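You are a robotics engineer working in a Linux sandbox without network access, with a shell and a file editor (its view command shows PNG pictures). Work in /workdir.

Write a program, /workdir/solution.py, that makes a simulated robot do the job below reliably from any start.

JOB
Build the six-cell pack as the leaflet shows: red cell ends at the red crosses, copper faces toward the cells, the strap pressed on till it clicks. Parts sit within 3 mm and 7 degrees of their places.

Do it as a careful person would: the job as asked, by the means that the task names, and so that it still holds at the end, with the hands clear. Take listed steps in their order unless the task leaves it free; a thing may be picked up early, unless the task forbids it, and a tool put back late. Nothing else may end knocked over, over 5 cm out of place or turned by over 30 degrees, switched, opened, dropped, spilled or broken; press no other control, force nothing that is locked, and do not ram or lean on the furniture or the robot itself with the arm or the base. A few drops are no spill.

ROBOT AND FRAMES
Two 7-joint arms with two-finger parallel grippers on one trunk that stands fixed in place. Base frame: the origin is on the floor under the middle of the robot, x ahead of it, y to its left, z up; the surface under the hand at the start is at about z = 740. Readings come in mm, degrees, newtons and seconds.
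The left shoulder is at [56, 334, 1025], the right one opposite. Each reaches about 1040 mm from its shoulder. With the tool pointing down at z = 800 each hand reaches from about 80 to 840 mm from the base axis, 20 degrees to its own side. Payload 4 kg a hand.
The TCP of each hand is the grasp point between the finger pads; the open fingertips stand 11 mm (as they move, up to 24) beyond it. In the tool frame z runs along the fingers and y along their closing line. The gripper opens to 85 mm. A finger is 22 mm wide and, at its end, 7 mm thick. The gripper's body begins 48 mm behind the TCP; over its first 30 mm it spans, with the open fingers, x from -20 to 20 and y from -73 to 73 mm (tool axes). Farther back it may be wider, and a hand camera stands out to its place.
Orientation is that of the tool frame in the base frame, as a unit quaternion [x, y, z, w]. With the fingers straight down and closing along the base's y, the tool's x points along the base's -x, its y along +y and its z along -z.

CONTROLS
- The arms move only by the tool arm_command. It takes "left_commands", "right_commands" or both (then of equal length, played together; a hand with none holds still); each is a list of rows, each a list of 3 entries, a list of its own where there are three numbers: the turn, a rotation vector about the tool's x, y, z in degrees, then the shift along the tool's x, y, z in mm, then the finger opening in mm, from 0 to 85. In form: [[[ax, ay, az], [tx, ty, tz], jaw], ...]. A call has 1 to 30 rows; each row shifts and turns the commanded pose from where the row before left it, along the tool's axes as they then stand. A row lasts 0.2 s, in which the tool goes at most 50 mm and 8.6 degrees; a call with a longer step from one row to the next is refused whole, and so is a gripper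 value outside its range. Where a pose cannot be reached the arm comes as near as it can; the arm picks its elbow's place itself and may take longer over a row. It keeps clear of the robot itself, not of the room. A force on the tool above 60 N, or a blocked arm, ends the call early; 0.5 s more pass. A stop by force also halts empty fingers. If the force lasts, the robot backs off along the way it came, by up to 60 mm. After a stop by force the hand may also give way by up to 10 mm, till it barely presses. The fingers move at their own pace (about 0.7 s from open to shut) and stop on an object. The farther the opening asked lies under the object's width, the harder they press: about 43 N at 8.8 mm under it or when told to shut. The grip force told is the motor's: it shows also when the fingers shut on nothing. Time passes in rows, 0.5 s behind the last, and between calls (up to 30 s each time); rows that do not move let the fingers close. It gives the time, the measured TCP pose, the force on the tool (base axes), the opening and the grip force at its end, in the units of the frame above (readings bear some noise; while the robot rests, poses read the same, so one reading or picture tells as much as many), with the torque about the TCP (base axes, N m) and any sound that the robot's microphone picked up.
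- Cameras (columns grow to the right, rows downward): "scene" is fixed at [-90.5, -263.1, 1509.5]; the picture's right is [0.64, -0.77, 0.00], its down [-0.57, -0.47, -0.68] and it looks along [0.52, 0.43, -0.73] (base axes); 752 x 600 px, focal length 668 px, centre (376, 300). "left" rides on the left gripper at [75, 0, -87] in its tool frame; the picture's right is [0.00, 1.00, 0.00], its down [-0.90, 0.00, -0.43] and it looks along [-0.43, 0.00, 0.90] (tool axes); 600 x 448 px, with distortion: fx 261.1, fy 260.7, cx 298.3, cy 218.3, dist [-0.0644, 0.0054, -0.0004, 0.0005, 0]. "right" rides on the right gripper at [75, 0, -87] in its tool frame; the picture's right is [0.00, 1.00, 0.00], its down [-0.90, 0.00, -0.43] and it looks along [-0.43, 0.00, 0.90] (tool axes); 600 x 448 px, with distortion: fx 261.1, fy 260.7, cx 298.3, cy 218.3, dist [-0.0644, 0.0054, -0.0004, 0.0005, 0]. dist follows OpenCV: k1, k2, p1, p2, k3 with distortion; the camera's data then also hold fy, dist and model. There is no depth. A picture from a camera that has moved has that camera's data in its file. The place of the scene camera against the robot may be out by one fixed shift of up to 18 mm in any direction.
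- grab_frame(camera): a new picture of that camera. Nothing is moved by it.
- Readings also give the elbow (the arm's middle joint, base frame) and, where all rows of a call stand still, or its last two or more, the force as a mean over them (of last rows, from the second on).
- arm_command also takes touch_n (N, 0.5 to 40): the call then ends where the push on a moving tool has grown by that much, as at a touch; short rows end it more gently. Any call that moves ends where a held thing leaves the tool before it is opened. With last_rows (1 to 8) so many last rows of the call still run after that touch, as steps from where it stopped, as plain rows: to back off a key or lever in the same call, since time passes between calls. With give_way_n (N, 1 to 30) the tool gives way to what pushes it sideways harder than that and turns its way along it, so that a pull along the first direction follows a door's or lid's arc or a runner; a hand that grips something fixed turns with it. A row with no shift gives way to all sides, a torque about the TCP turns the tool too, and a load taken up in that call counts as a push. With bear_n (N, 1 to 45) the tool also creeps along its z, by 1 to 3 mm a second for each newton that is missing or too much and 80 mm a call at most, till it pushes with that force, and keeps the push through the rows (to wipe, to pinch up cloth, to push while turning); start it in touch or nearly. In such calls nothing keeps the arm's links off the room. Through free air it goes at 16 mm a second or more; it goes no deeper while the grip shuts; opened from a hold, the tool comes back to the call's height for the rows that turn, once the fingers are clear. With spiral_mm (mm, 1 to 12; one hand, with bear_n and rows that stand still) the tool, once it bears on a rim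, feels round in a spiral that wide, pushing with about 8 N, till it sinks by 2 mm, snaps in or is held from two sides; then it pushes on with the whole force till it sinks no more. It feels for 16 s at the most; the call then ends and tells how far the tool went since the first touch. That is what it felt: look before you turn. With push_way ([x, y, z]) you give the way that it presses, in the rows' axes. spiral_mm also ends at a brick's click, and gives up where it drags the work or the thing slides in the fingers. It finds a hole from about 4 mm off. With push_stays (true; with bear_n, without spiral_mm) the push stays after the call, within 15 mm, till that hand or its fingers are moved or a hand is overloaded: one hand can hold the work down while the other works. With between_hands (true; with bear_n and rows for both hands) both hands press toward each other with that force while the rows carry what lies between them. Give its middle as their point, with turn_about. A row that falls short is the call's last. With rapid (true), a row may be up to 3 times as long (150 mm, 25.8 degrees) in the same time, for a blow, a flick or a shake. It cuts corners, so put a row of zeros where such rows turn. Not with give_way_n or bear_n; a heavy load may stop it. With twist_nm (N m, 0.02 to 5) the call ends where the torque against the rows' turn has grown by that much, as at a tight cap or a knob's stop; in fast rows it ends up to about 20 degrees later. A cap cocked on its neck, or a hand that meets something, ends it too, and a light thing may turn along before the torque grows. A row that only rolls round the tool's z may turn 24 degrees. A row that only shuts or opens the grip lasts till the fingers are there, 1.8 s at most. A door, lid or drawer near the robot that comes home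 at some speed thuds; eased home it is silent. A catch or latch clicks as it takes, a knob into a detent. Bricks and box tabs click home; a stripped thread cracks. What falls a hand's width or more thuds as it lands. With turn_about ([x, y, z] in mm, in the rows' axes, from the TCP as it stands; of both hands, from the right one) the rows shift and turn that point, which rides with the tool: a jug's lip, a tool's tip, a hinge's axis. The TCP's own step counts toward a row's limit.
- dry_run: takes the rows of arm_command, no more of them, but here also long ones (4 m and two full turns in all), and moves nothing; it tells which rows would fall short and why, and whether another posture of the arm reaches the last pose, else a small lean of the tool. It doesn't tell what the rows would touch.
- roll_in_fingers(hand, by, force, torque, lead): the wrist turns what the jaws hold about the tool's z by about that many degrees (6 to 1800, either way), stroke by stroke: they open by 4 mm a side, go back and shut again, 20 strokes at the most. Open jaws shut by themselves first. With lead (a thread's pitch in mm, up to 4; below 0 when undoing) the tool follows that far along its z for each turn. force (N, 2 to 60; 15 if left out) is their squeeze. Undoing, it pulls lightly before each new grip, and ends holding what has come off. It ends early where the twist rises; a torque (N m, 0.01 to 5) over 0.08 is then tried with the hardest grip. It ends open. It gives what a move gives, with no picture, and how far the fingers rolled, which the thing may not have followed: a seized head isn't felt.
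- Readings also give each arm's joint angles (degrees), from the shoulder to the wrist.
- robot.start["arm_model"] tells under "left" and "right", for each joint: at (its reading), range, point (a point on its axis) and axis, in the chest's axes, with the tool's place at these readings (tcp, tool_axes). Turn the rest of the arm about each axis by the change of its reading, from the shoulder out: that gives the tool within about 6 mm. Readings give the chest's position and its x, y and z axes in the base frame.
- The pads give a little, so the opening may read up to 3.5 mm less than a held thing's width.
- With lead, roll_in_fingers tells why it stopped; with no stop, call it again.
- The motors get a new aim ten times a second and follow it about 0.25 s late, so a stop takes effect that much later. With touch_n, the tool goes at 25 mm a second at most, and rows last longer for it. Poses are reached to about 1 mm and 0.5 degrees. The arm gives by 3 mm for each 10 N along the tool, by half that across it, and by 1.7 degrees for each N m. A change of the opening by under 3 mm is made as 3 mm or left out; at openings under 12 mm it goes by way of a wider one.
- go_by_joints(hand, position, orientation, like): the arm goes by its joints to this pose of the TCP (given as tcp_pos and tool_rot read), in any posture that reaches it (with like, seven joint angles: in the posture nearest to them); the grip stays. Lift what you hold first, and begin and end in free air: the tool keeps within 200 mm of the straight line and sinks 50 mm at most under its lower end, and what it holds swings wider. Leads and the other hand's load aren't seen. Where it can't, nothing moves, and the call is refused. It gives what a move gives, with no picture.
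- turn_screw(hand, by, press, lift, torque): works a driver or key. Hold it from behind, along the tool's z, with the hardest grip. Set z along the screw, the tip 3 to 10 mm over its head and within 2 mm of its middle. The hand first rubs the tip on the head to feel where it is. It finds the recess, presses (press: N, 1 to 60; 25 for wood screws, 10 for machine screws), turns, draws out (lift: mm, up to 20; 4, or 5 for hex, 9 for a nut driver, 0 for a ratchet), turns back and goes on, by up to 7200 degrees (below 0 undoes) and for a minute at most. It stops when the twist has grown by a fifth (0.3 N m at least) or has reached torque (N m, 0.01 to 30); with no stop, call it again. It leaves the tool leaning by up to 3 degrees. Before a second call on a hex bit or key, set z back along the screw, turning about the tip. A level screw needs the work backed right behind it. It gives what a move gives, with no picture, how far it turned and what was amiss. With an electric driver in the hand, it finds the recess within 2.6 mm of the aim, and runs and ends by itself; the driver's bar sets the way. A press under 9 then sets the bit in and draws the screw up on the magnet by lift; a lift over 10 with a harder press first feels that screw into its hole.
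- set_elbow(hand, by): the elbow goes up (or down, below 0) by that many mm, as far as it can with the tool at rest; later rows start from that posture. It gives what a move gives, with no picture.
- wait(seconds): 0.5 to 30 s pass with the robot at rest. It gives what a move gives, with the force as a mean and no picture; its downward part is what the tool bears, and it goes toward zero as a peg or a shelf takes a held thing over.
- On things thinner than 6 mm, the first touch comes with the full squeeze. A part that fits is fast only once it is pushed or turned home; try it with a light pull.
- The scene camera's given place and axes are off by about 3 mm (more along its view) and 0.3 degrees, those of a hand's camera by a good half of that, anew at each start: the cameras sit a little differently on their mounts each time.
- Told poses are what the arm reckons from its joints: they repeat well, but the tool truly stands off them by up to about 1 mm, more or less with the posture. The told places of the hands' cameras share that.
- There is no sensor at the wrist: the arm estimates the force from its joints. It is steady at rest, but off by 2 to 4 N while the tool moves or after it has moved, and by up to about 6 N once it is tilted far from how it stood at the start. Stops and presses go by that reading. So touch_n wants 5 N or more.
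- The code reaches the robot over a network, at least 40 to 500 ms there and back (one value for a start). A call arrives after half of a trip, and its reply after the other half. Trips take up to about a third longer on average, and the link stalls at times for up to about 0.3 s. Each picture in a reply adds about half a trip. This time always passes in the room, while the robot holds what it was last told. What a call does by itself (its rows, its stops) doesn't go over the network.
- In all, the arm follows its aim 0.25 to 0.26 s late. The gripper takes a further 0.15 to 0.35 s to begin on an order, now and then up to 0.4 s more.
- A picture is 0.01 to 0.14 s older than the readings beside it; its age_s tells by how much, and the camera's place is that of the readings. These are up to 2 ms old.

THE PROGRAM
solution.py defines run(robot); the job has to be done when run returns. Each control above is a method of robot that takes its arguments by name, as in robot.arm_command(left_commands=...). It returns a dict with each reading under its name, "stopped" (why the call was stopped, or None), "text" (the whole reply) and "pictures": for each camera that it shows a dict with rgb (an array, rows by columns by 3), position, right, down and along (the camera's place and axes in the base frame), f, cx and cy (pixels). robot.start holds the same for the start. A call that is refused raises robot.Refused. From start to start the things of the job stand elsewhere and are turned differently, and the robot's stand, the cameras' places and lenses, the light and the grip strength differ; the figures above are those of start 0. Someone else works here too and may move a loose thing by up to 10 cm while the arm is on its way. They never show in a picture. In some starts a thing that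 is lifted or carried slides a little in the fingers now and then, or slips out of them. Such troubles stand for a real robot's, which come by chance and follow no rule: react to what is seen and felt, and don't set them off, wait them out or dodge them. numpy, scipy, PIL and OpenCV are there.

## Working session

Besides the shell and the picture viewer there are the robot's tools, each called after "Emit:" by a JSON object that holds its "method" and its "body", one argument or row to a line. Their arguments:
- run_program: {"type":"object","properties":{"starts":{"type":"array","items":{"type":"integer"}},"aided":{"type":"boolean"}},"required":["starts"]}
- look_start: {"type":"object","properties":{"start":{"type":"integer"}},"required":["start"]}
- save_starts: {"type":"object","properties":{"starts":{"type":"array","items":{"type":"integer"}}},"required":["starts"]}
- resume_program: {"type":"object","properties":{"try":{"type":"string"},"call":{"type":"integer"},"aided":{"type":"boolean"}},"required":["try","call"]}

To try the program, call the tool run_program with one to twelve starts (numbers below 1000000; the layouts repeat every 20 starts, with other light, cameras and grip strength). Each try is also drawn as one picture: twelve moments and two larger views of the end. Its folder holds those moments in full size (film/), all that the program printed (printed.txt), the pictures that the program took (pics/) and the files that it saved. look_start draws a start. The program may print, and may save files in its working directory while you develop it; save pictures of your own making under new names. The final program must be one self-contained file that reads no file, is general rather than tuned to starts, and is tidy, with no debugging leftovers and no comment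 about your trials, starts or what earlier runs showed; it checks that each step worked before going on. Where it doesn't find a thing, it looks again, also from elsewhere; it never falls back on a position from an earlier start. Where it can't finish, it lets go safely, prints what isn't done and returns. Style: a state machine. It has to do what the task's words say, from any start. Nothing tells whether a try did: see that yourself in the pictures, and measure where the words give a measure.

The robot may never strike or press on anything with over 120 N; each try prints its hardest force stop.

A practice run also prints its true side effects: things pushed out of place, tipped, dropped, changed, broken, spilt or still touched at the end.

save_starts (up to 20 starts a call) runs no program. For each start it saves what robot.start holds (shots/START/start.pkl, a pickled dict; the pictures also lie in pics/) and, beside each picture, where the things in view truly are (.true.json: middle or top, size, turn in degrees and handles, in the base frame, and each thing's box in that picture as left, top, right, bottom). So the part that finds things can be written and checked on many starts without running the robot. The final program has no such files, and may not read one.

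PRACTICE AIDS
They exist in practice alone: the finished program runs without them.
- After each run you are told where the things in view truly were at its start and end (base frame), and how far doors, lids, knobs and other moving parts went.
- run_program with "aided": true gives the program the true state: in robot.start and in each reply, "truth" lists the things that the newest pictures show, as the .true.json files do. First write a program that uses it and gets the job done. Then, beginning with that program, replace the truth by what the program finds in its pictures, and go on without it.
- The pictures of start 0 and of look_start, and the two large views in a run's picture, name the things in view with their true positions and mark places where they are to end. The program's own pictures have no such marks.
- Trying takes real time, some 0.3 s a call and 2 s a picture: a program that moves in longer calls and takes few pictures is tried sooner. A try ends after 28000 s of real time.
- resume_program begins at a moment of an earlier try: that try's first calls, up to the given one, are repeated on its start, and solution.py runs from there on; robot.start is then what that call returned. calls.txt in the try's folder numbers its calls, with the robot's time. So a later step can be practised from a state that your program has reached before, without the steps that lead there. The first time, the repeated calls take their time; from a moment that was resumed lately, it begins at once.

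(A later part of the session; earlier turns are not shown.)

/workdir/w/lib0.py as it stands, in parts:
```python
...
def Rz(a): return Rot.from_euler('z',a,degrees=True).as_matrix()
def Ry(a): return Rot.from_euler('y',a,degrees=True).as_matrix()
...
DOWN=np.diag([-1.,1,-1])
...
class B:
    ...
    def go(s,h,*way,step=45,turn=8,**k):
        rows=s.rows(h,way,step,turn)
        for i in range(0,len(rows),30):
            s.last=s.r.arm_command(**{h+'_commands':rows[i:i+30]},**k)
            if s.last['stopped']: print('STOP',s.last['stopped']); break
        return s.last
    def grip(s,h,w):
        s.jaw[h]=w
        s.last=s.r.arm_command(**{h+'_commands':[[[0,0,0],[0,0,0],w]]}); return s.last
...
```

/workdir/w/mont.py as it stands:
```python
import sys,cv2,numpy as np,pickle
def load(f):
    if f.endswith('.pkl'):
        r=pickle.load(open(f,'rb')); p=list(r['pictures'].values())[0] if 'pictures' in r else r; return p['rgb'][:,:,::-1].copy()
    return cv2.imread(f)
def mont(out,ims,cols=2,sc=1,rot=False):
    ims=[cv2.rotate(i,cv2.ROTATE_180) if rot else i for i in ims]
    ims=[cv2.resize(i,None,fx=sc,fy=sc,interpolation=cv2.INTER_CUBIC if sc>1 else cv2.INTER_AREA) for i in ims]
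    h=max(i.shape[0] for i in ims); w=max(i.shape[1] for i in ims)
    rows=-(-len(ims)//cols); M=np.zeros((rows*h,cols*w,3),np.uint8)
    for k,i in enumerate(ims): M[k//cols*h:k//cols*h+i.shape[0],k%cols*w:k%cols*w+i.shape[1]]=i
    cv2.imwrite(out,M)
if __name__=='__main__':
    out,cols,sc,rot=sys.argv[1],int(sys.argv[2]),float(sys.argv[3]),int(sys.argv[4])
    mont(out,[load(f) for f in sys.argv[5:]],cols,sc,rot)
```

View /workdir/w/m.png

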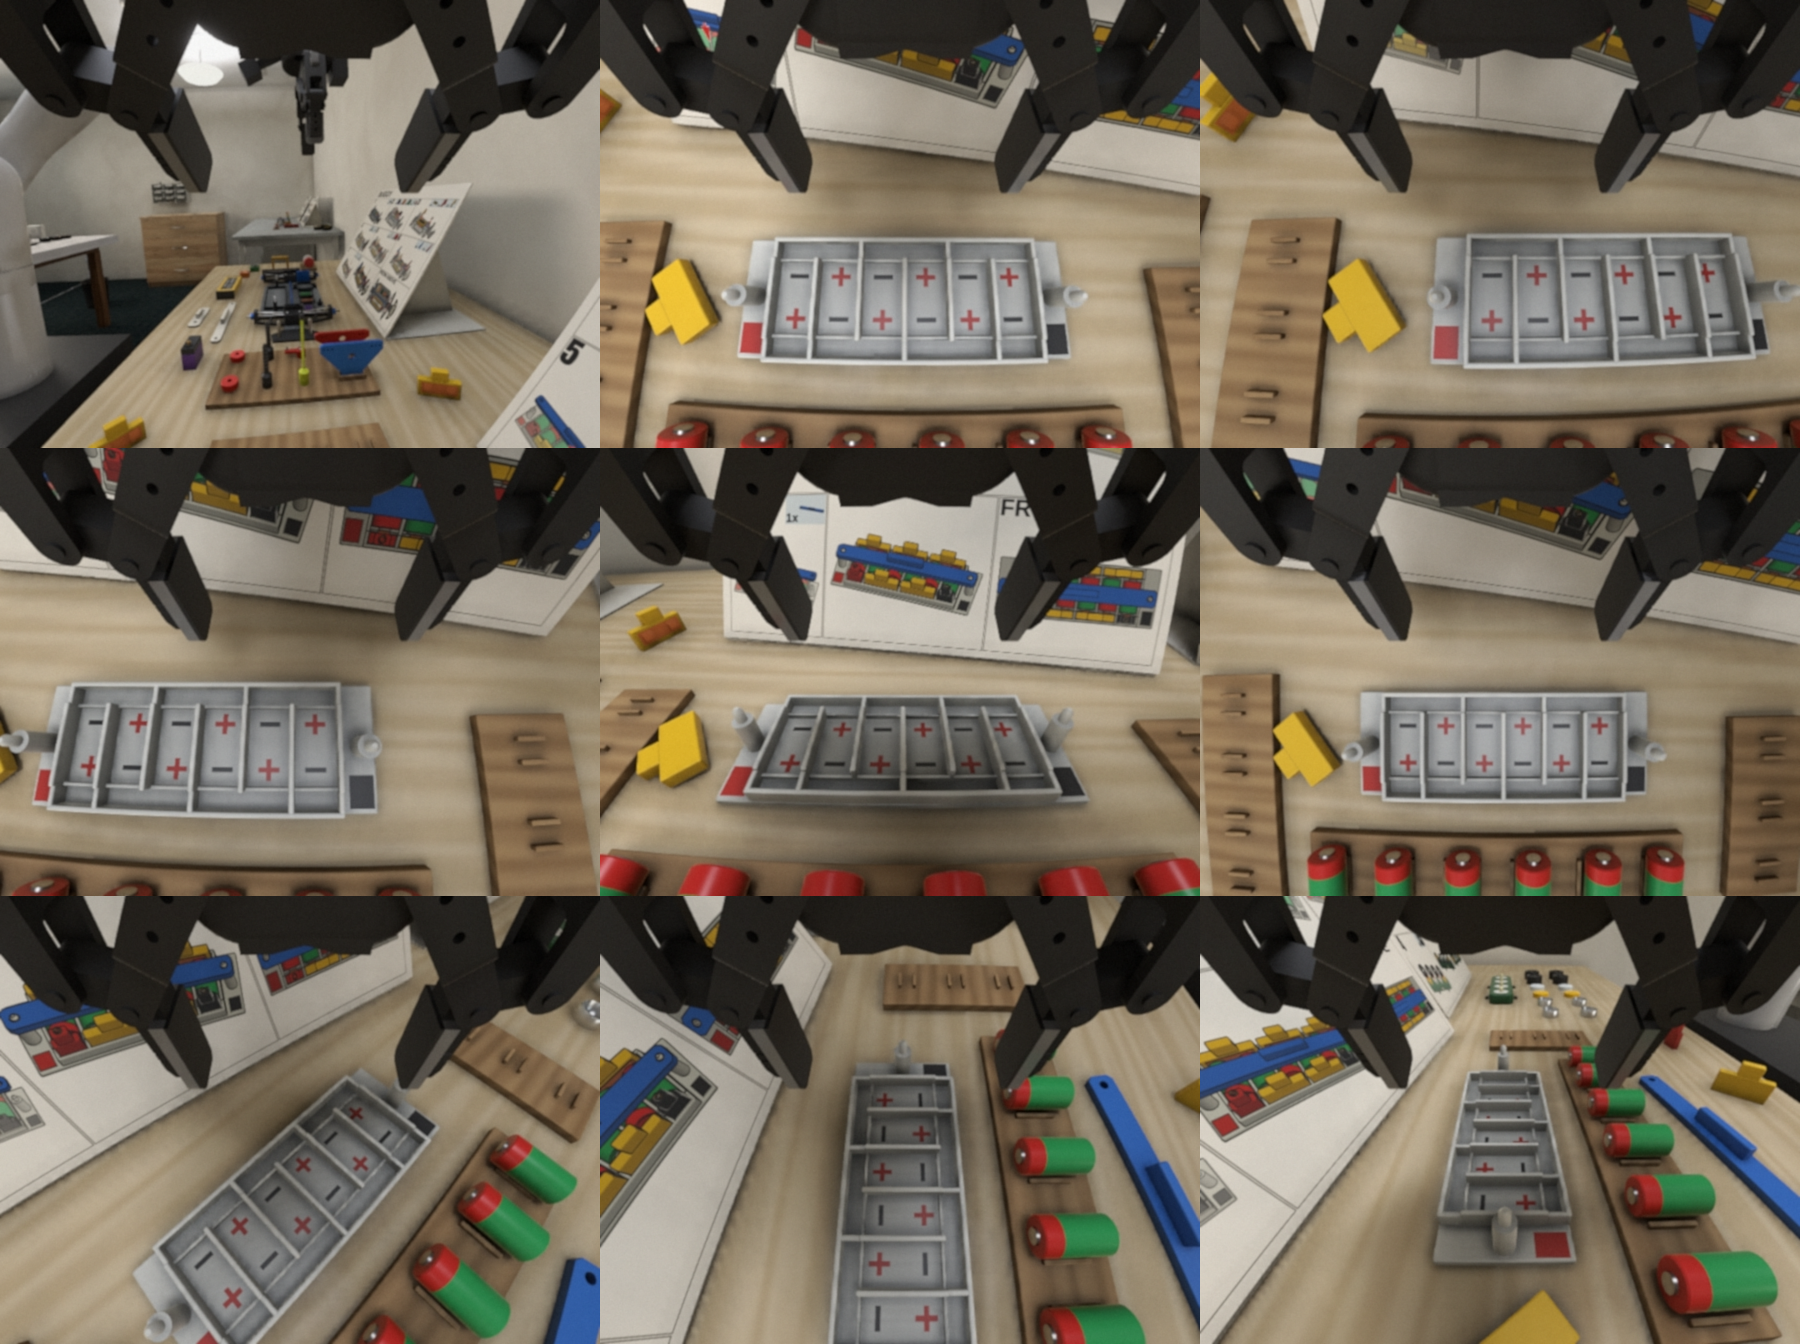

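View /workdir/w/m2.png

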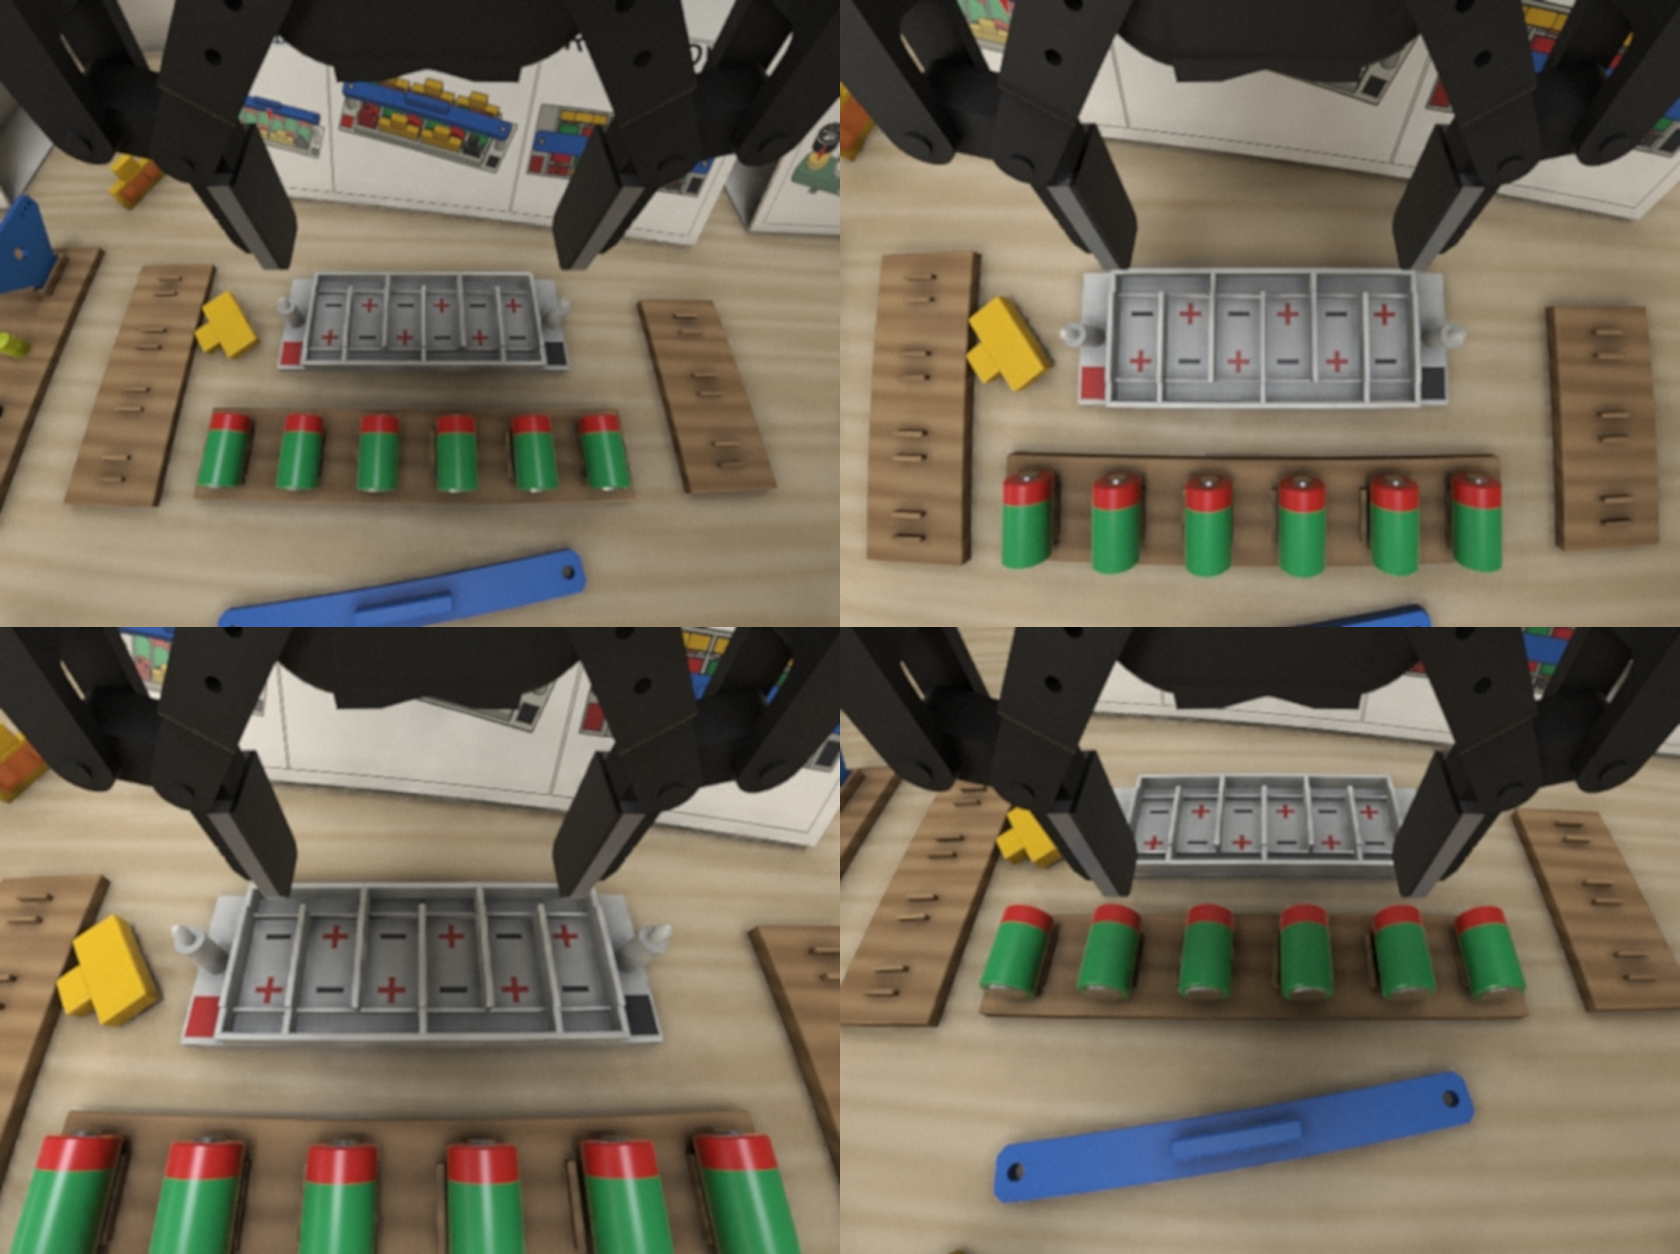

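```bash
cd /workdir; cat > w/cam.py <<'EOF'
import numpy as np,cv2,pickle,glob
from mont import mont
def ld(f):
    r=pickle.load(open(f,'rb')); p=list(r['pictures'].values())[0]; p['state']=r.get('state'); return p
def proj(p,X):
    X=np.atleast_2d(X).astype(float)-p['position']
    x,y,z=X@p['right'],X@p['down'],X@p['along']; x=x/z;y=y/z
    k1,k2,p1,p2,k3=p.get('dist',[0]*5); r2=x*x+y*y; k=1+k1*r2+k2*r2*r2
    return np.c_[p['f']*(x*k+2*p1*x*y+p2*(r2+2*x*x))+p['cx'],p.get('fy',p['f'])*(y*k+p1*(r2+2*y*y)+2*p2*x*y)+p['cy']]
def crop(p,X,r,sc):
    u=proj(p,X)[0]; M=np.array([[-sc,0,sc*(u[0]+r)],[0,-sc,sc*(u[1]+r)]])
    return cv2.warpAffine(p['rgb'][:,:,::-1].copy(),M,(int(2*r*sc),int(2*r*sc)),flags=cv2.INTER_CUBIC),M
EOF
cd w; python3 -c "
from cam import *
R='../runs/004_start0/'
L=[('link_12',[267,-73,758]),('link_13',[267,-73,758]),('link_14',[267,-73,758]),('red_17',[274,-199,758]),('red_18',[274,-199,758]),('red_19',[274,-199,758]),('blk_20',[235,105,758]),('blk_21',[235,105,758]),('blk_22',[235,105,758]),('strap_23',[353,-85,745]),('strap_25',[340,0,750]),('strap_26',[326,85,745]),('cell_27',[419,-75,759]),('cell_29',[419,-75,759]),('cr_11',[512,80,760])]
mont('m.png',[crop(ld(R+n+'.pkl'),X,55,3)[0] for n,X in L],5)
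"
```

```text
(no output)
```

View /workdir/w/m.png

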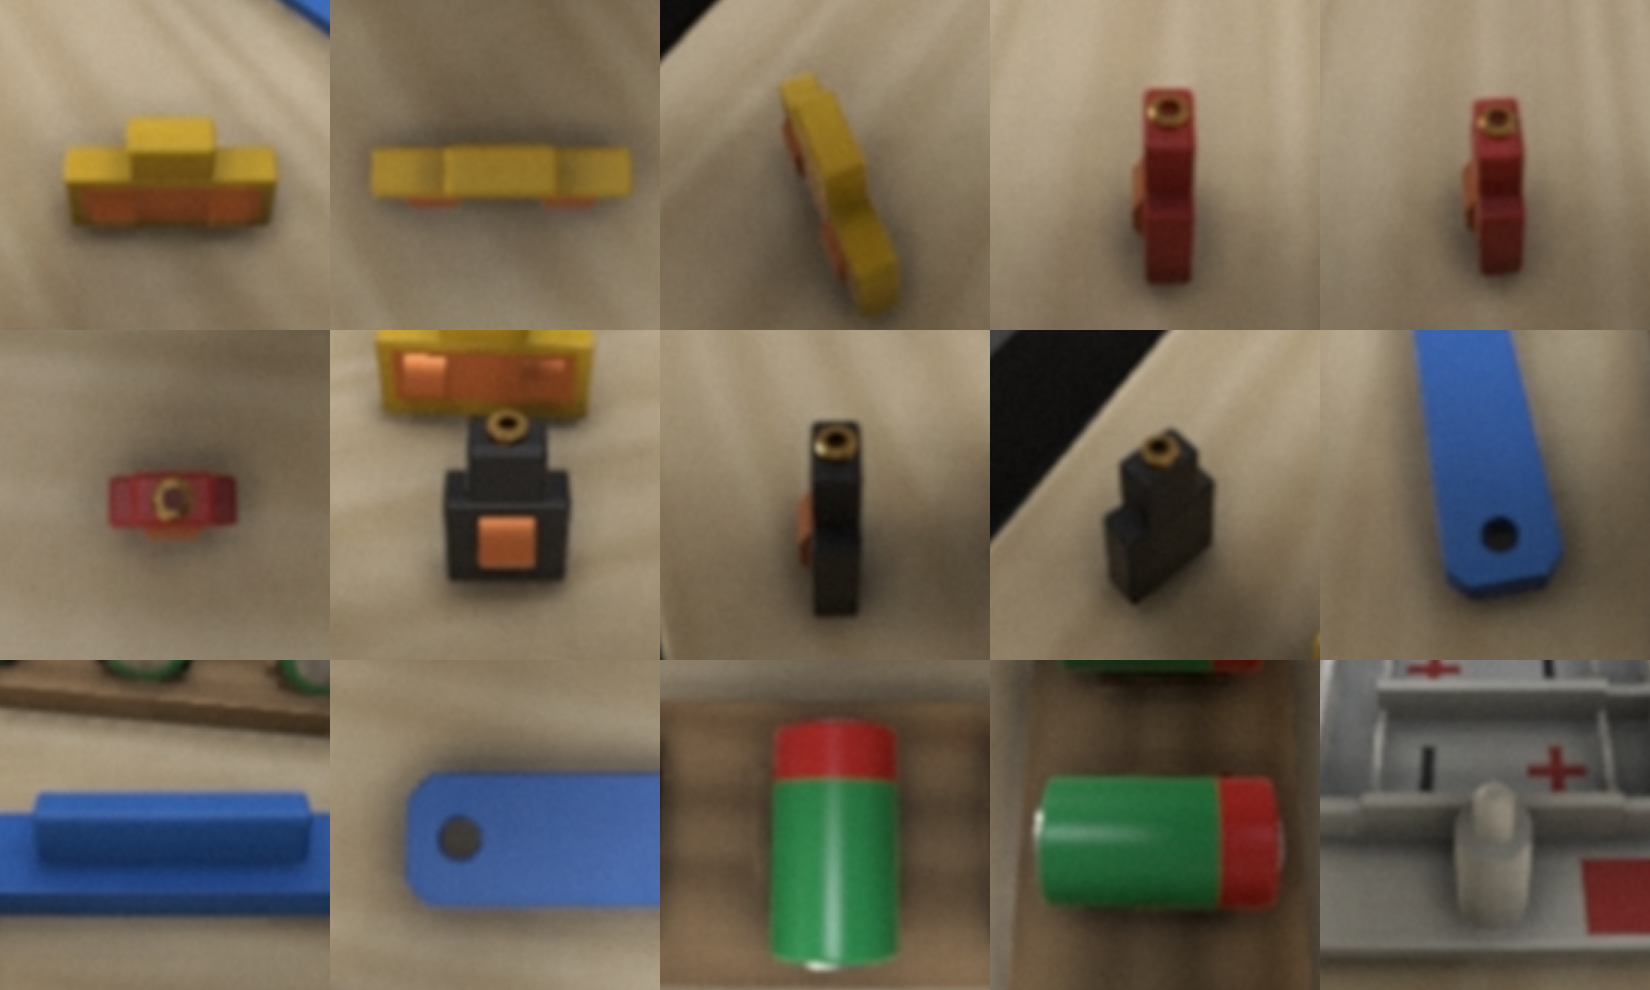

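```bash
cd /workdir/w; cat > calib0.py <<'EOF'
from cam import *
from scipy.optimize import least_squares
from scipy.spatial.transform import Rotation as Rot
R='../runs/004_start0/'
V=[ld(R+'cr_%02d.pkl'%i) for i in (0,1,2,3,4,5,6,9,10,11)]
def marks(x):
    cx,cy,z,pitch,off=x[:5]
    return np.array([[cx+(-off if i%2==0 else off),cy+(2.5-i)*pitch,z] for i in range(6)])
def corr(p,x):
    A=np.array([p['right'],p['down'],p['along']]).T
    q=dict(p); q['position']=p['position']+A@x[:3]; A=A@Rot.from_rotvec(np.radians(x[3:6])).as_matrix()
    q['right'],q['down'],q['along']=A.T; return q
x0=np.array([512,-10,743,26.5,13,0,0,0,0,0,0.])
obs=[]
for k,p in enumerate(V):
    im=p['rgb'].astype(float); red=(im[...,0]-(im[...,1]+im[...,2])/2)/(im.sum(2)/3+10)
    n,lab,st,ce=cv2.connectedComponentsWithStats((red>.35).astype(np.uint8))
    for i,u in enumerate(proj(p,marks(x0))):
        d=np.linalg.norm(ce-u,axis=1); j=d.argmin()
        if d[j]<9 and st[j,4]<400:
            m=cv2.dilate((lab==j).astype(np.uint8),np.ones((5,5)))>0
            w=np.clip(red-.12,0,1)*m; yy,xx=np.mgrid[:448,:600]
            obs.append((k,i,(w*xx).sum()/w.sum(),(w*yy).sum()/w.sum()))
def res(x):
    M=marks(x); return np.concatenate([proj(corr(V[k],x[5:]),M[i])[0]-(u,v) for k,i,u,v in obs]+[x[5:8]/20,x[8:]/2])
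s=least_squares(res,x0,loss='cauchy',f_scale=.4)
print(np.round(s.x,2)); r=res(s.x)[:-6].reshape(-1,2)
for k in range(len(V)): print(k,np.round([r[j] for j,o in enumerate(obs) if o[0]==k],1).tolist())
np.save('cal0.npy',s.x[5:])
def ortho(p,z,x0,x1,y0,y1,sc):
    xs=np.arange(x1,x0,-1/sc); ys=np.arange(y1,y0,-1/sc); X,Y=np.meshgrid(xs,ys,indexing='ij')
    u=proj(p,np.c_[X.ravel(),Y.ravel(),np.full(X.size,z)]).astype(np.float32).reshape(*X.shape,2)
    return cv2.remap(p['rgb'][:,:,::-1].copy(),u[...,0],u[...,1],cv2.INTER_CUBIC)
EOF
python3 calib0.py
```

```text
[ 5.1177e+02 -1.0370e+01  7.4533e+02  2.6750e+01  1.2970e+01  1.5100e+00
  2.3100e+00  3.6200e+00  2.3000e-01 -9.0000e-02 -9.0000e-02]
0 [[0.0, 0.4], [0.0, 0.4], [-0.0, 0.4], [0.0, 0.3], [0.2, 0.2], [-0.0, 0.2]]
1 [[-0.3, -0.1], [-0.1, 0.0], [0.0, -0.1], [-0.1, -0.0]]
2 [[-0.6, 0.0], [0.0, -0.0], [0.1, -0.1], [0.0, -0.0], [-0.1, -0.3], [-0.0, -0.1]]
3 [[-0.1, 0.1], [-0.1, 0.3], [-0.1, 0.1], [0.1, 0.3], [-0.0, 0.1], [0.1, 0.1]]
4 [[-0.1, 0.1], [-0.1, -0.0], [-0.1, 0.1], [0.0, 0.0], [0.0, 0.1], [-0.0, 0.0]]
5 [[0.1, 0.3], [0.2, 0.0], [0.1, 0.0], [0.1, 0.1], [0.1, 0.0]]
6 [[0.1, -0.0], [0.0, -0.1], [0.1, -0.3], [0.1, -0.2], [-0.0, -0.2], [0.0, -0.2]]
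7 [[-0.1, -0.7], [0.1, -0.5], [-0.1, -0.8], [-0.1, -0.5], [0.0, -0.5], [-0.0, -0.2]]
8 [[-0.0, 0.1], [0.0, 0.1], [-0.0, -0.0], [0.1, -0.0], [-0.0, 0.2]]
9 [[-0.0, -0.7], [0.0, -1.1], [-0.1, -2.4]]
```

```bash
cd /workdir/w; cat > o1.py <<'EOF'
exec(open('calib0.py').read().split("def res")[0]); exec("def ortho"+open('calib0.py').read().split("def ortho")[1])
import itertools
c=np.load('cal0.npy')
V=[corr(p,c) for p in V]
def grid(im,x1,y1,sc,cx,cy):
    im=im.copy()
    for t in range(-110,111,10):
        u=int((y1-cy-t)*sc); cv2.line(im,(u,0),(u,8),(0,0,255),1); cv2.putText(im,str(t),(u-10,20),0,.4,(0,0,255))
        v=int((x1-cx-t)*sc); cv2.line(im,(0,v),(8,v),(0,0,255),1); cv2.putText(im,str(t),(10,v+4),0,.4,(0,0,255))
    return im
ims=[]
for k,z in((0,756),(1,745),(3,756)):
    ims.append(grid(ortho(V[k],z,467,557,-120,100,6.5),557,100,6.5,511.8,-10.4))
mont('m.png',ims,1)
# height of features by photo-consistency
def prof(k,z,x,ys): 
    u=proj(V[k],np.c_[np.full(len(ys),x),ys,np.full(len(ys),z)]).astype(np.float32)
    return cv2.remap(V[k]['rgb'].mean(2).astype(np.float32),u[None,:,0],u[None,:,1],cv2.INTER_CUBIC)[0]
ys=np.arange(-95,75,.1)
from scipy.signal import find_peaks
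from scipy.ndimage import gaussian_filter1d as g
for x in (512,540,483):
  for z in (756,760):
    for k in (0,1,2):
        f=prof(k,z,x,ys); f=g(f,4)-g(f,25); pk=find_peaks(f,height=6)[0]; print(x,z,k,np.round(ys[pk]+10.4,1))
EOF
python3 o1.py
```

```text
512 756 0 [-80.4 -69.7 -53.4 -44.2 -26.6   0.2  26.8  44.9  53.5  71.1  80.3]
512 756 1 [-80.4 -65.3 -53.3 -40.6 -26.6 -15.6 -14.6   0.2  27.1  35.4  53.7  80.4]
512 756 2 [-79.9 -53.4 -26.5  -6.7   0.1  18.1  26.9  43.1  53.6  67.8  80.4]
512 760 0 [-78.3 -67.9 -52.  -43.  -25.9   0.2  26.2  43.8  52.2  69.3  78.3]
512 760 1 [-76.6 -61.9 -50.2 -37.8 -24.2 -13.5 -12.5   1.8  28.   36.2  53.9  79.9]
512 760 2 [-79.3 -53.5 -27.4  -8.2  -1.5  16.   24.5  40.3  50.5  64.3  76.6]
540 756 0 [-79.3 -26.2  26.6  79.4]
540 756 1 [-78.7 -25.6  27.3  80.2]
540 756 2 [-79.6 -26.9  17.5  25.8  66.3  78.7]
540 760 0 [-77.2 -25.4  26.   77.5]
540 760 1 [-74.9 -23.3  28.2  79.7]
540 760 2 [-79.  -27.8  15.7  23.5  62.4  64.4  74.9]
483 756 0 [-79.7 -52.9   0.2  46.3  53.2  71.6  79.7]
483 756 1 [-79.2 -65.3 -52.5 -40.7   0.7  53.9  80.3  83.3]
483 756 2 [-82.8 -79.7 -53.3  -0.4  42.1  52.6  67.8  79.1]
483 760 0 [-77.5 -51.5   0.2  51.9  69.9  77.6]
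483 760 1 [-75.3 -49.3   2.4  54.1  79.8  82.7]
483 760 2 [-82.3 -79.1 -53.4  -1.9  40.4  49.5  62.6  64.2  75.3]
```

View /workdir/w/m.png

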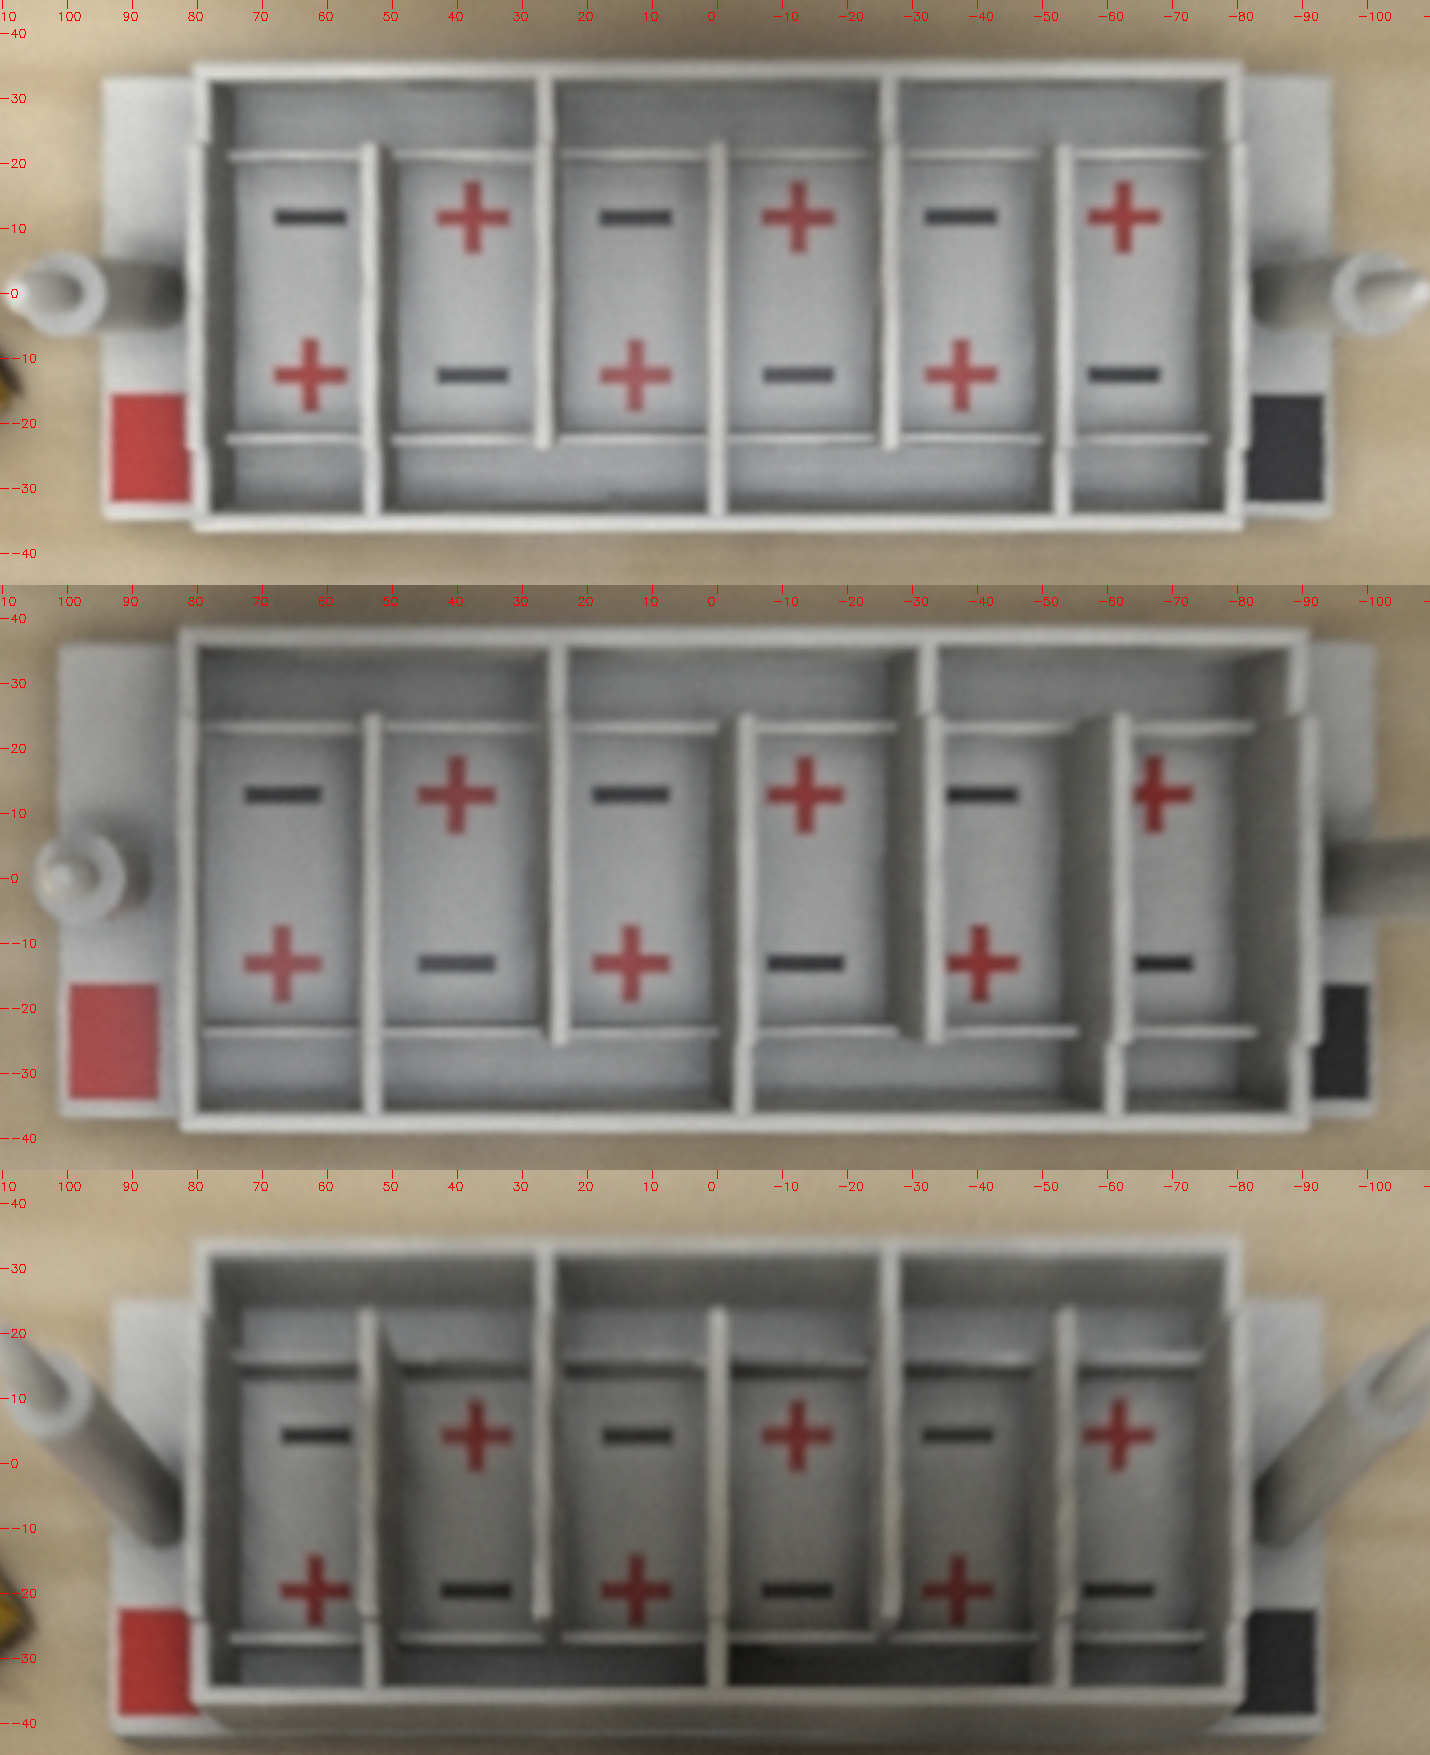

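```bash
cd /workdir; cat >> w/lib0.py <<'EOF'
def brief(r,h='right'):
    extra=[l for l in r['text'].split('\n') if not l.startswith(('left','right_','chest','clock','right joints'))]
    return f"t={r['clock']} p={r[h+'_tcp_pos']} F={r[h+'_force']} w={r[h+'_gripper_width']} g={r[h+'_grip_force']} stop={r['stopped']} {extra}"
def tip(w): return 11+(math.sqrt(57.15**2-(w/2-4.9)**2)-43)*.93
def settle(b,h,p,R,n=2):
    for i in range(n):
        b.go(h,(p,R)); b.last=b.r.wait(seconds=.5)
def snap(b,name,cam='right'):
    r=b.r.grab_frame(camera=cam); r['state']={k:v for k,v in b.last.items() if k not in('truth','text')}
    pickle.dump(r,open(name+'.pkl','wb')); return r
def near(r,name,p):
    t=min([t for t in r['truth'] if t['name']==name],key=lambda t:np.linalg.norm(np.array(t['centre'])-p)); return t['centre'],t['yaw'],t['tilt'],t['foot_top_z']
EOF
cat w/lib0.py > solution.py; cat >> solution.py <<'EOF'
def run(robot):
    b=B(robot); h='right'
    # envelope of the left hand
    b.go('left',([450,200,930],DOWN))
    b.go(h,([430,-60,1000],Rz(90-360*0)@Ry(-0)@DOWN@Rz(60)))
    r=robot.go_by_joints(hand=h,position=[450,-20,1060],orientation=list(Rot.from_matrix(Rz(90)@Ry(-60)@DOWN).as_quat()),like=[0,30,0,90,0,60,0]); b.last=r
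    print(r['right_joint angles'],brief(r))
    b.last=robot.wait(seconds=1); snap(b,'env0')
    b.go('left',([450,200,930],Rz(-90)@DOWN)); b.last=robot.wait(seconds=1); snap(b,'env1')
    b.grip('left',20); snap(b,'env2')
    b.go('left',([350,480,1080],DOWN))
    r=robot.go_by_joints(hand=h,position=[340,-190,950],orientation=[0,1,0,0],like=[30,10,0,110,0,60,150]); b.last=r
    print(r['right_joint angles'],brief(r))
    for w in (85,55,25,0):
        b.go(h,([350,-200,775],DOWN,w)); b.last=robot.wait(seconds=1)
        r=b.go(h,([350,-200,745],DOWN),step=2,touch_n=6); print(w,brief(r))
        print(brief(robot.wait(seconds=.5)))
    b.go(h,([350,-200,850],DOWN,60))
    C=np.array([512,-10.])
    for i,y in enumerate([109,63,17,-29,-75,-118]):
        x=419.7-i*.15
        R=Rz(-90)@DOWN; z=759.5-5+tip(43)
        b.go(h,([x,y,830],R,60)); settle(b,h,[x,y,810],R,1)
        if i<2: snap(b,'cpre%d'%i)
        b.go(h,([x,y,z],R),step=10); settle(b,h,[x,y,z],R,1); print('at',brief(b.last))
        print('grip',brief(b.grip(h,0)))
        if i<2: snap(b,'cgrip%d'%i)
        R2=R if i%2 else Rz(-270)@DOWN
        q=[512,-10+(2.5-i)*26.8]
        b.go(h,([x,y,825],R),([x,y,825],R if i%2 else Rz(-180)@DOWN),(q+[825],R2)); print('over',brief(b.last))
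        for k in range(2): settle(b,h,q+[795],R2,1); print('  ',b.last['right_tcp_pos'],b.last['right_tool_rot'])
        if i<2: snap(b,'chov%d'%i)
        r=b.go(h,(q+[768],R2),step=2,touch_n=8); print('down',brief(r))
        print('open',brief(b.grip(h,48)))
        b.go(h,(q+[830],R2),(q+[830],R if i%2 else Rz(-180)@DOWN))
        r=snap(b,'cdone%d'%i); print(near(r,'green cell',q+[755]),near(r,'cell cradle',q+[755]) if any(t['name']=='cell cradle' for t in r['truth']) else '')
EOF
```

```text
(no output)
```

Emit:
{"method": "run_program", "body": {
  "starts": [0],
  "aided": true
}}

```text
start 0: the program ran to its end; ended at 213 s after 131 calls; force stops 0; side effects: none; picture: runs/005_start0/film.png
truly, at the start (base frame, mm): green cell middle [420.0, 109.0, 759.0], turned -90.0 degrees; green cell middle [420.0, 63.0, 759.0], turned -90.0 degrees; green cell middle [420.0, 17.0, 759.0], turned -90.0 degrees; green cell middle [419.0, -29.0, 759.0], turned -90.0 degrees; green cell middle [419.0, -75.0, 759.0], turned -90.0 degrees; green cell middle [419.0, -118.0, 759.0], turned -90.0 degrees; cell link middle [292.0, 211.0, 758.0], turned -134.0 degrees; cell link middle [504.0, 136.0, 745.0], turned 37.0 degrees; cell link middle [280.0, 93.0, 758.0], turned 68.0 degrees; cell link middle [649.0, 251.0, 758.0], turned 158.0 degrees; cell link middle [267.0, -73.0, 758.0], turned 144.0 degrees; red terminal middle [274.0, -199.0, 759.0], turned 94.0 degrees; black terminal middle [235.0, 105.0, 759.0], turned 70.0 degrees; cell strap middle [340.0, 0.0, 749.0], turned -81.0 degrees; tall blue damper stay middle [550.0, 291.0, 774.0], turned -90.0 degrees; short red damper stay middle [550.0, 347.0, 767.0], turned -90.0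 degrees
truly, at the end (base frame, mm): green cell middle [512.0, 58.0, 756.0], turned 90.0 degrees; green cell middle [512.0, 30.0, 756.0], turned -90.0 degrees; green cell middle [512.0, 3.0, 756.0], turned 90.0 degrees; green cell middle [512.0, -24.0, 756.0], turned -90.0 degrees; green cell middle [512.0, -49.0, 756.0], turned 90.0 degrees; green cell middle [512.0, -77.0, 756.0], turned -90.0 degrees; cell link middle [292.0, 211.0, 758.0], turned -134.0 degrees; cell link middle [504.0, 136.0, 745.0], turned 37.0 degrees; cell link middle [280.0, 93.0, 758.0], turned 68.0 degrees; cell link middle [649.0, 251.0, 758.0], turned 158.0 degrees; cell link middle [267.0, -73.0, 758.0], turned 144.0 degrees; red terminal middle [274.0, -199.0, 759.0], turned 94.0 degrees; black terminal middle [235.0, 105.0, 759.0], turned 70.0 degrees; cell strap middle [340.0, 0.0, 749.0], turned -81.0 degrees; cell cradle middle [512.0, -10.0, 759.0], turned -90.0 degrees; cell board middle [419.0, -4.0, 746.0], turned -90.0 degrees
h as was asked; the commanded pose now lies on the row's line, as far along as the tool got"]
open t=164.3 p=[512.0, -23.2, 773.6] F=[-0.8, 1.3, 0.7] w=48.1 g=0.1 stop=None []
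([512.0, -24.0, 756.0], -90.0, 11, [743.0, 770.0]) ([512.0, -10.0, 759.0], -90.0, 0, [740.0, 778.0])
at t=172.2 p=[419.1, -74.6, 777.1] F=[-1.1, 1.7, 0.8] w=59.9 g=0.0 stop=None []
grip t=174.2 p=[419.0, -74.5, 777.2] F=[-0.6, 1.4, 1.1] w=42.8 g=42.3 stop=None []
over t=179.9 p=[512.1, -50.4, 825.1] F=[-2.0, 0.5, 0.2] w=42.8 g=42.5 stop=None []
   [512.6, -49.8, 795.3] [0.708, -0.706, 0.002, -0.001]
   [511.8, -50.2, 794.8] [0.708, -0.706, 0.001, 0.0]
STOP stopped in row 14 (right hand): the force on the tool changed by as much as was asked; the commanded pose now lies on the row's line, as far along as the tool got
down t=187.2 p=[511.2, -50.4, 774.4] F=[-1.1, 2.6, 2.4] w=42.8 g=42.5 stop=stopped in row 14 (right hand): the force on the tool changed by as much as was asked; the commanded pose now lies on the row's line, as far along as the tool got ["stopped in row 14 (right hand): the force on the tool changed by as much as was asked; the commanded pose now lies on the row's line, as far along as the tool got"]
open t=188.4 p=[511.2, -50.4, 774.4] F=[0.1, 2.6, 2.5] w=48.1 g=0.1 stop=None []
([511.0, -49.0, 756.0], 90.0, 10, [743.0, 770.0]) ([512.0, -10.0, 759.0], -90.0, 0, [740.0, 778.0])
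at t=200.2 p=[419.2, -116.6, 777.2] F=[-1.1, 0.3, 0.3] w=59.9 g=0.1 stop=None []
grip t=202.1 p=[419.3, -116.6, 777.3] F=[-0.9, 0.2, 0.3] w=42.8 g=42.3 stop=None []
over t=203.9 p=[511.6, -77.2, 823.7] F=[-1.1, 0.5, 0.2] w=42.8 g=42.0 stop=None []
   [512.3, -77.0, 795.8] [0.709, 0.705, -0.001, 0.001]
   [512.1, -76.9, 795.0] [0.706, 0.708, -0.001, 0.001]
STOP stopped in row 14 (right hand): the force on the tool changed by as much as was asked; the commanded pose now lies on the row's line, as far along as the tool got
down t=211.1 p=[511.8, -76.6, 774.4] F=[-1.4, 1.3, 2.9] w=42.8 g=42.4 stop=stopped in row 14 (right hand): the force on the tool changed by as much as was asked; the commanded pose now lies on the row's line, as far along as the tool got ["stopped in row 14 (right hand): the force on the tool changed by as much as was asked; the commanded pose now lies on the row's line, as far along as the tool got"]
open t=212.1 p=[512.0, -77.0, 774.2] F=[-0.1, 2.5, 1.3] w=48.1 g=0.1 stop=None []
([512.0, -77.0, 756.0], -90.0, 11, [743.0, 770.0]) ([512.0, -10.0, 759.0], -90.0, 0, [740.0, 778.0])
```

```bash
cd /workdir; R=runs/005_start0; grep -v ^STOP $R/printed.txt | cut -c1-130 | head -32; cd w; python3 -c "
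from cam import *
R='../runs/005_start0/'
ims=[]
for n in ('env0','env1','env2'):
    p=ld(R+n+'.pkl'); s=p['state']; from scipy.spatial.transform import Rotation as Rot
    T=np.array(s['left_tcp_pos']); A=Rot.from_quat(s['left_tool_rot']).as_matrix()
    from calib0 import corr
    p=corr(p,np.load('cal0.npy'))
    ax=A[:,0] if n=='env0' else A[:,1]
    a,z=np.meshgrid(np.arange(-120,120,.5),np.arange(-260,40,.5))
    X=T+a.reshape(-1,1)*ax+z.reshape(-1,1)*A[:,2]
    u=proj(p,X).astype(np.float32).reshape(*a.shape,2)
    im=cv2.remap(p['rgb'][:,:,::-1].copy(),u[...,0],u[...,1],cv2.INTER_CUBIC); im=(255*(im/255.)**.6).astype(np.uint8)
    for t in range(-100,101,20): cv2.line(im,((t+120)*2,0),((t+120)*2,600),(0,0,255) if t==0 else (200,160,160),1); cv2.putText(im,str(t),((t+120)*2-12,595),0,.4,(0,0,255))
    for t in range(-240,41,20): cv2.putText(im,'- '+str(t),(0,(t+260)*2+4),0,.4,(0,0,255))
    ims.append(im)
ims+=[cv2.rotate(ld(R+n+'.pkl')['rgb'][:,:,::-1].copy(),cv2.ROTATE_180)[:,60:540] for n in ('cpre0','cgrip0','chov1')]
mont('m.png',ims,3)
" >/dev/null
```

```text
[-14.1, 23.8, -27.0, 108.4, -62.3, 57.3, -60.4] t=15.0 p=[449.9, -20.5, 1060.2] F=[-2.4, 1.1, 0.0] w=85.1 g=0.0 stop=None []
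[19.5, 8.0, -7.4, 117.5, 0.9, 54.6, 152.7] t=37.9 p=[340.0, -190.1, 950.0] F=[-2.2, 0.8, -1.2] w=85.1 g=0.0 stop=None []
85 t=44.7 p=[350.4, -200.4, 750.7] F=[-1.9, 0.3, 1.6] w=85.1 g=0.4 stop=stopped in row 16 (right hand): the force on the tool chan
t=45.8 p=[350.5, -200.4, 750.7] F=[-2.1, 0.6, 1.0] w=85.1 g=0.2 stop=None []
55 t=51.3 p=[350.0, -200.2, 759.8] F=[0.3, 1.3, 0.6] w=55.3 g=0.1 stop=stopped in row 10 (right hand): the force on the tool chang
t=52.4 p=[350.1, -200.3, 759.8] F=[0.4, 1.3, 0.3] w=55.3 g=0.0 stop=None []
25 t=57.4 p=[349.6, -199.8, 763.8] F=[-1.1, 0.8, 1.5] w=25.2 g=0.1 stop=stopped in row 7 (right hand): the force on the tool chang
t=58.5 p=[349.9, -199.9, 763.8] F=[-0.9, 0.7, 1.0] w=25.2 g=0.1 stop=None []
0 t=63.6 p=[350.3, -200.2, 763.7] F=[0.5, 1.1, 2.1] w=0.0 g=31.3 stop=stopped in row 8 (right hand): the force on the tool changed
t=64.7 p=[350.3, -200.4, 763.7] F=[0.4, 0.9, 2.0] w=0.0 g=31.4 stop=None []
at t=74.6 p=[418.9, 109.1, 777.2] F=[-0.5, 0.1, -0.6] w=59.9 g=0.1 stop=None []
grip t=76.3 p=[418.8, 109.1, 777.2] F=[-0.5, 0.2, -0.2] w=42.8 g=42.6 stop=None []
over t=82.3 p=[512.9, 56.4, 824.1] F=[-2.8, 1.0, 0.4] w=42.8 g=42.6 stop=None []
   [511.2, 56.8, 795.4] [0.707, -0.707, -0.002, -0.001]
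   [512.1, 57.5, 794.6] [0.707, -0.707, 0.002, -0.001]
down t=89.8 p=[512.7, 57.5, 774.3] F=[0.2, 2.2, 2.3] w=42.8 g=42.3 stop=stopped in row 14 (right hand): the force on the tool chan
open t=91.3 p=[512.7, 57.6, 774.2] F=[0.1, 1.2, 1.8] w=48.1 g=0.0 stop=None []
([512.0, 59.0, 756.0], 90.0, 11, [743.0, 770.0]) ([512.0, -9.0, 759.0], -90.0, 0, [740.0, 778.0])
at t=103.2 p=[419.8, 62.5, 777.4] F=[-0.8, -1.0, 2.0] w=59.9 g=0.1 stop=None []
grip t=105.1 p=[419.8, 62.5, 777.5] F=[-0.7, -0.9, 2.1] w=43.2 g=42.4 stop=None []
over t=107.2 p=[512.0, 30.0, 825.1] F=[-0.9, 0.6, -1.0] w=43.2 g=42.5 stop=None []
   [511.4, 30.6, 794.5] [0.708, 0.706, 0.0, -0.001]
   [512.1, 30.0, 795.3] [0.705, 0.709, 0.0, -0.001]
down t=114.5 p=[511.9, 31.1, 774.3] F=[-0.5, 0.9, 2.6] w=42.8 g=42.0 stop=stopped in row 13 (right hand): the force on the tool ch
open t=116.0 p=[512.0, 31.1, 774.3] F=[-1.0, 0.5, 1.1] w=48.1 g=0.0 stop=None []
([512.0, 31.0, 756.0], -90.0, 11, [743.0, 770.0]) ([512.0, -9.0, 759.0], -90.0, 0, [740.0, 778.0])
at t=123.8 p=[419.5, 16.7, 776.6] F=[1.0, 0.2, 2.1] w=59.9 g=0.1 stop=None []
grip t=125.7 p=[419.5, 16.7, 776.7] F=[1.1, 0.2, 2.2] w=42.8 g=42.6 stop=None []
over t=131.5 p=[512.5, 4.2, 825.2] F=[-1.0, 0.0, 0.9] w=42.8 g=42.3 stop=None []
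   [511.4, 2.7, 794.7] [0.707, -0.707, 0.0, 0.001]
   [512.0, 3.5, 795.2] [0.707, -0.707, 0.0, -0.002]
down t=139.2 p=[512.5, 3.4, 773.7] F=[-1.3, 1.2, 2.6] w=42.8 g=42.6 stop=stopped in row 14 (right hand): the force on the tool cha
```

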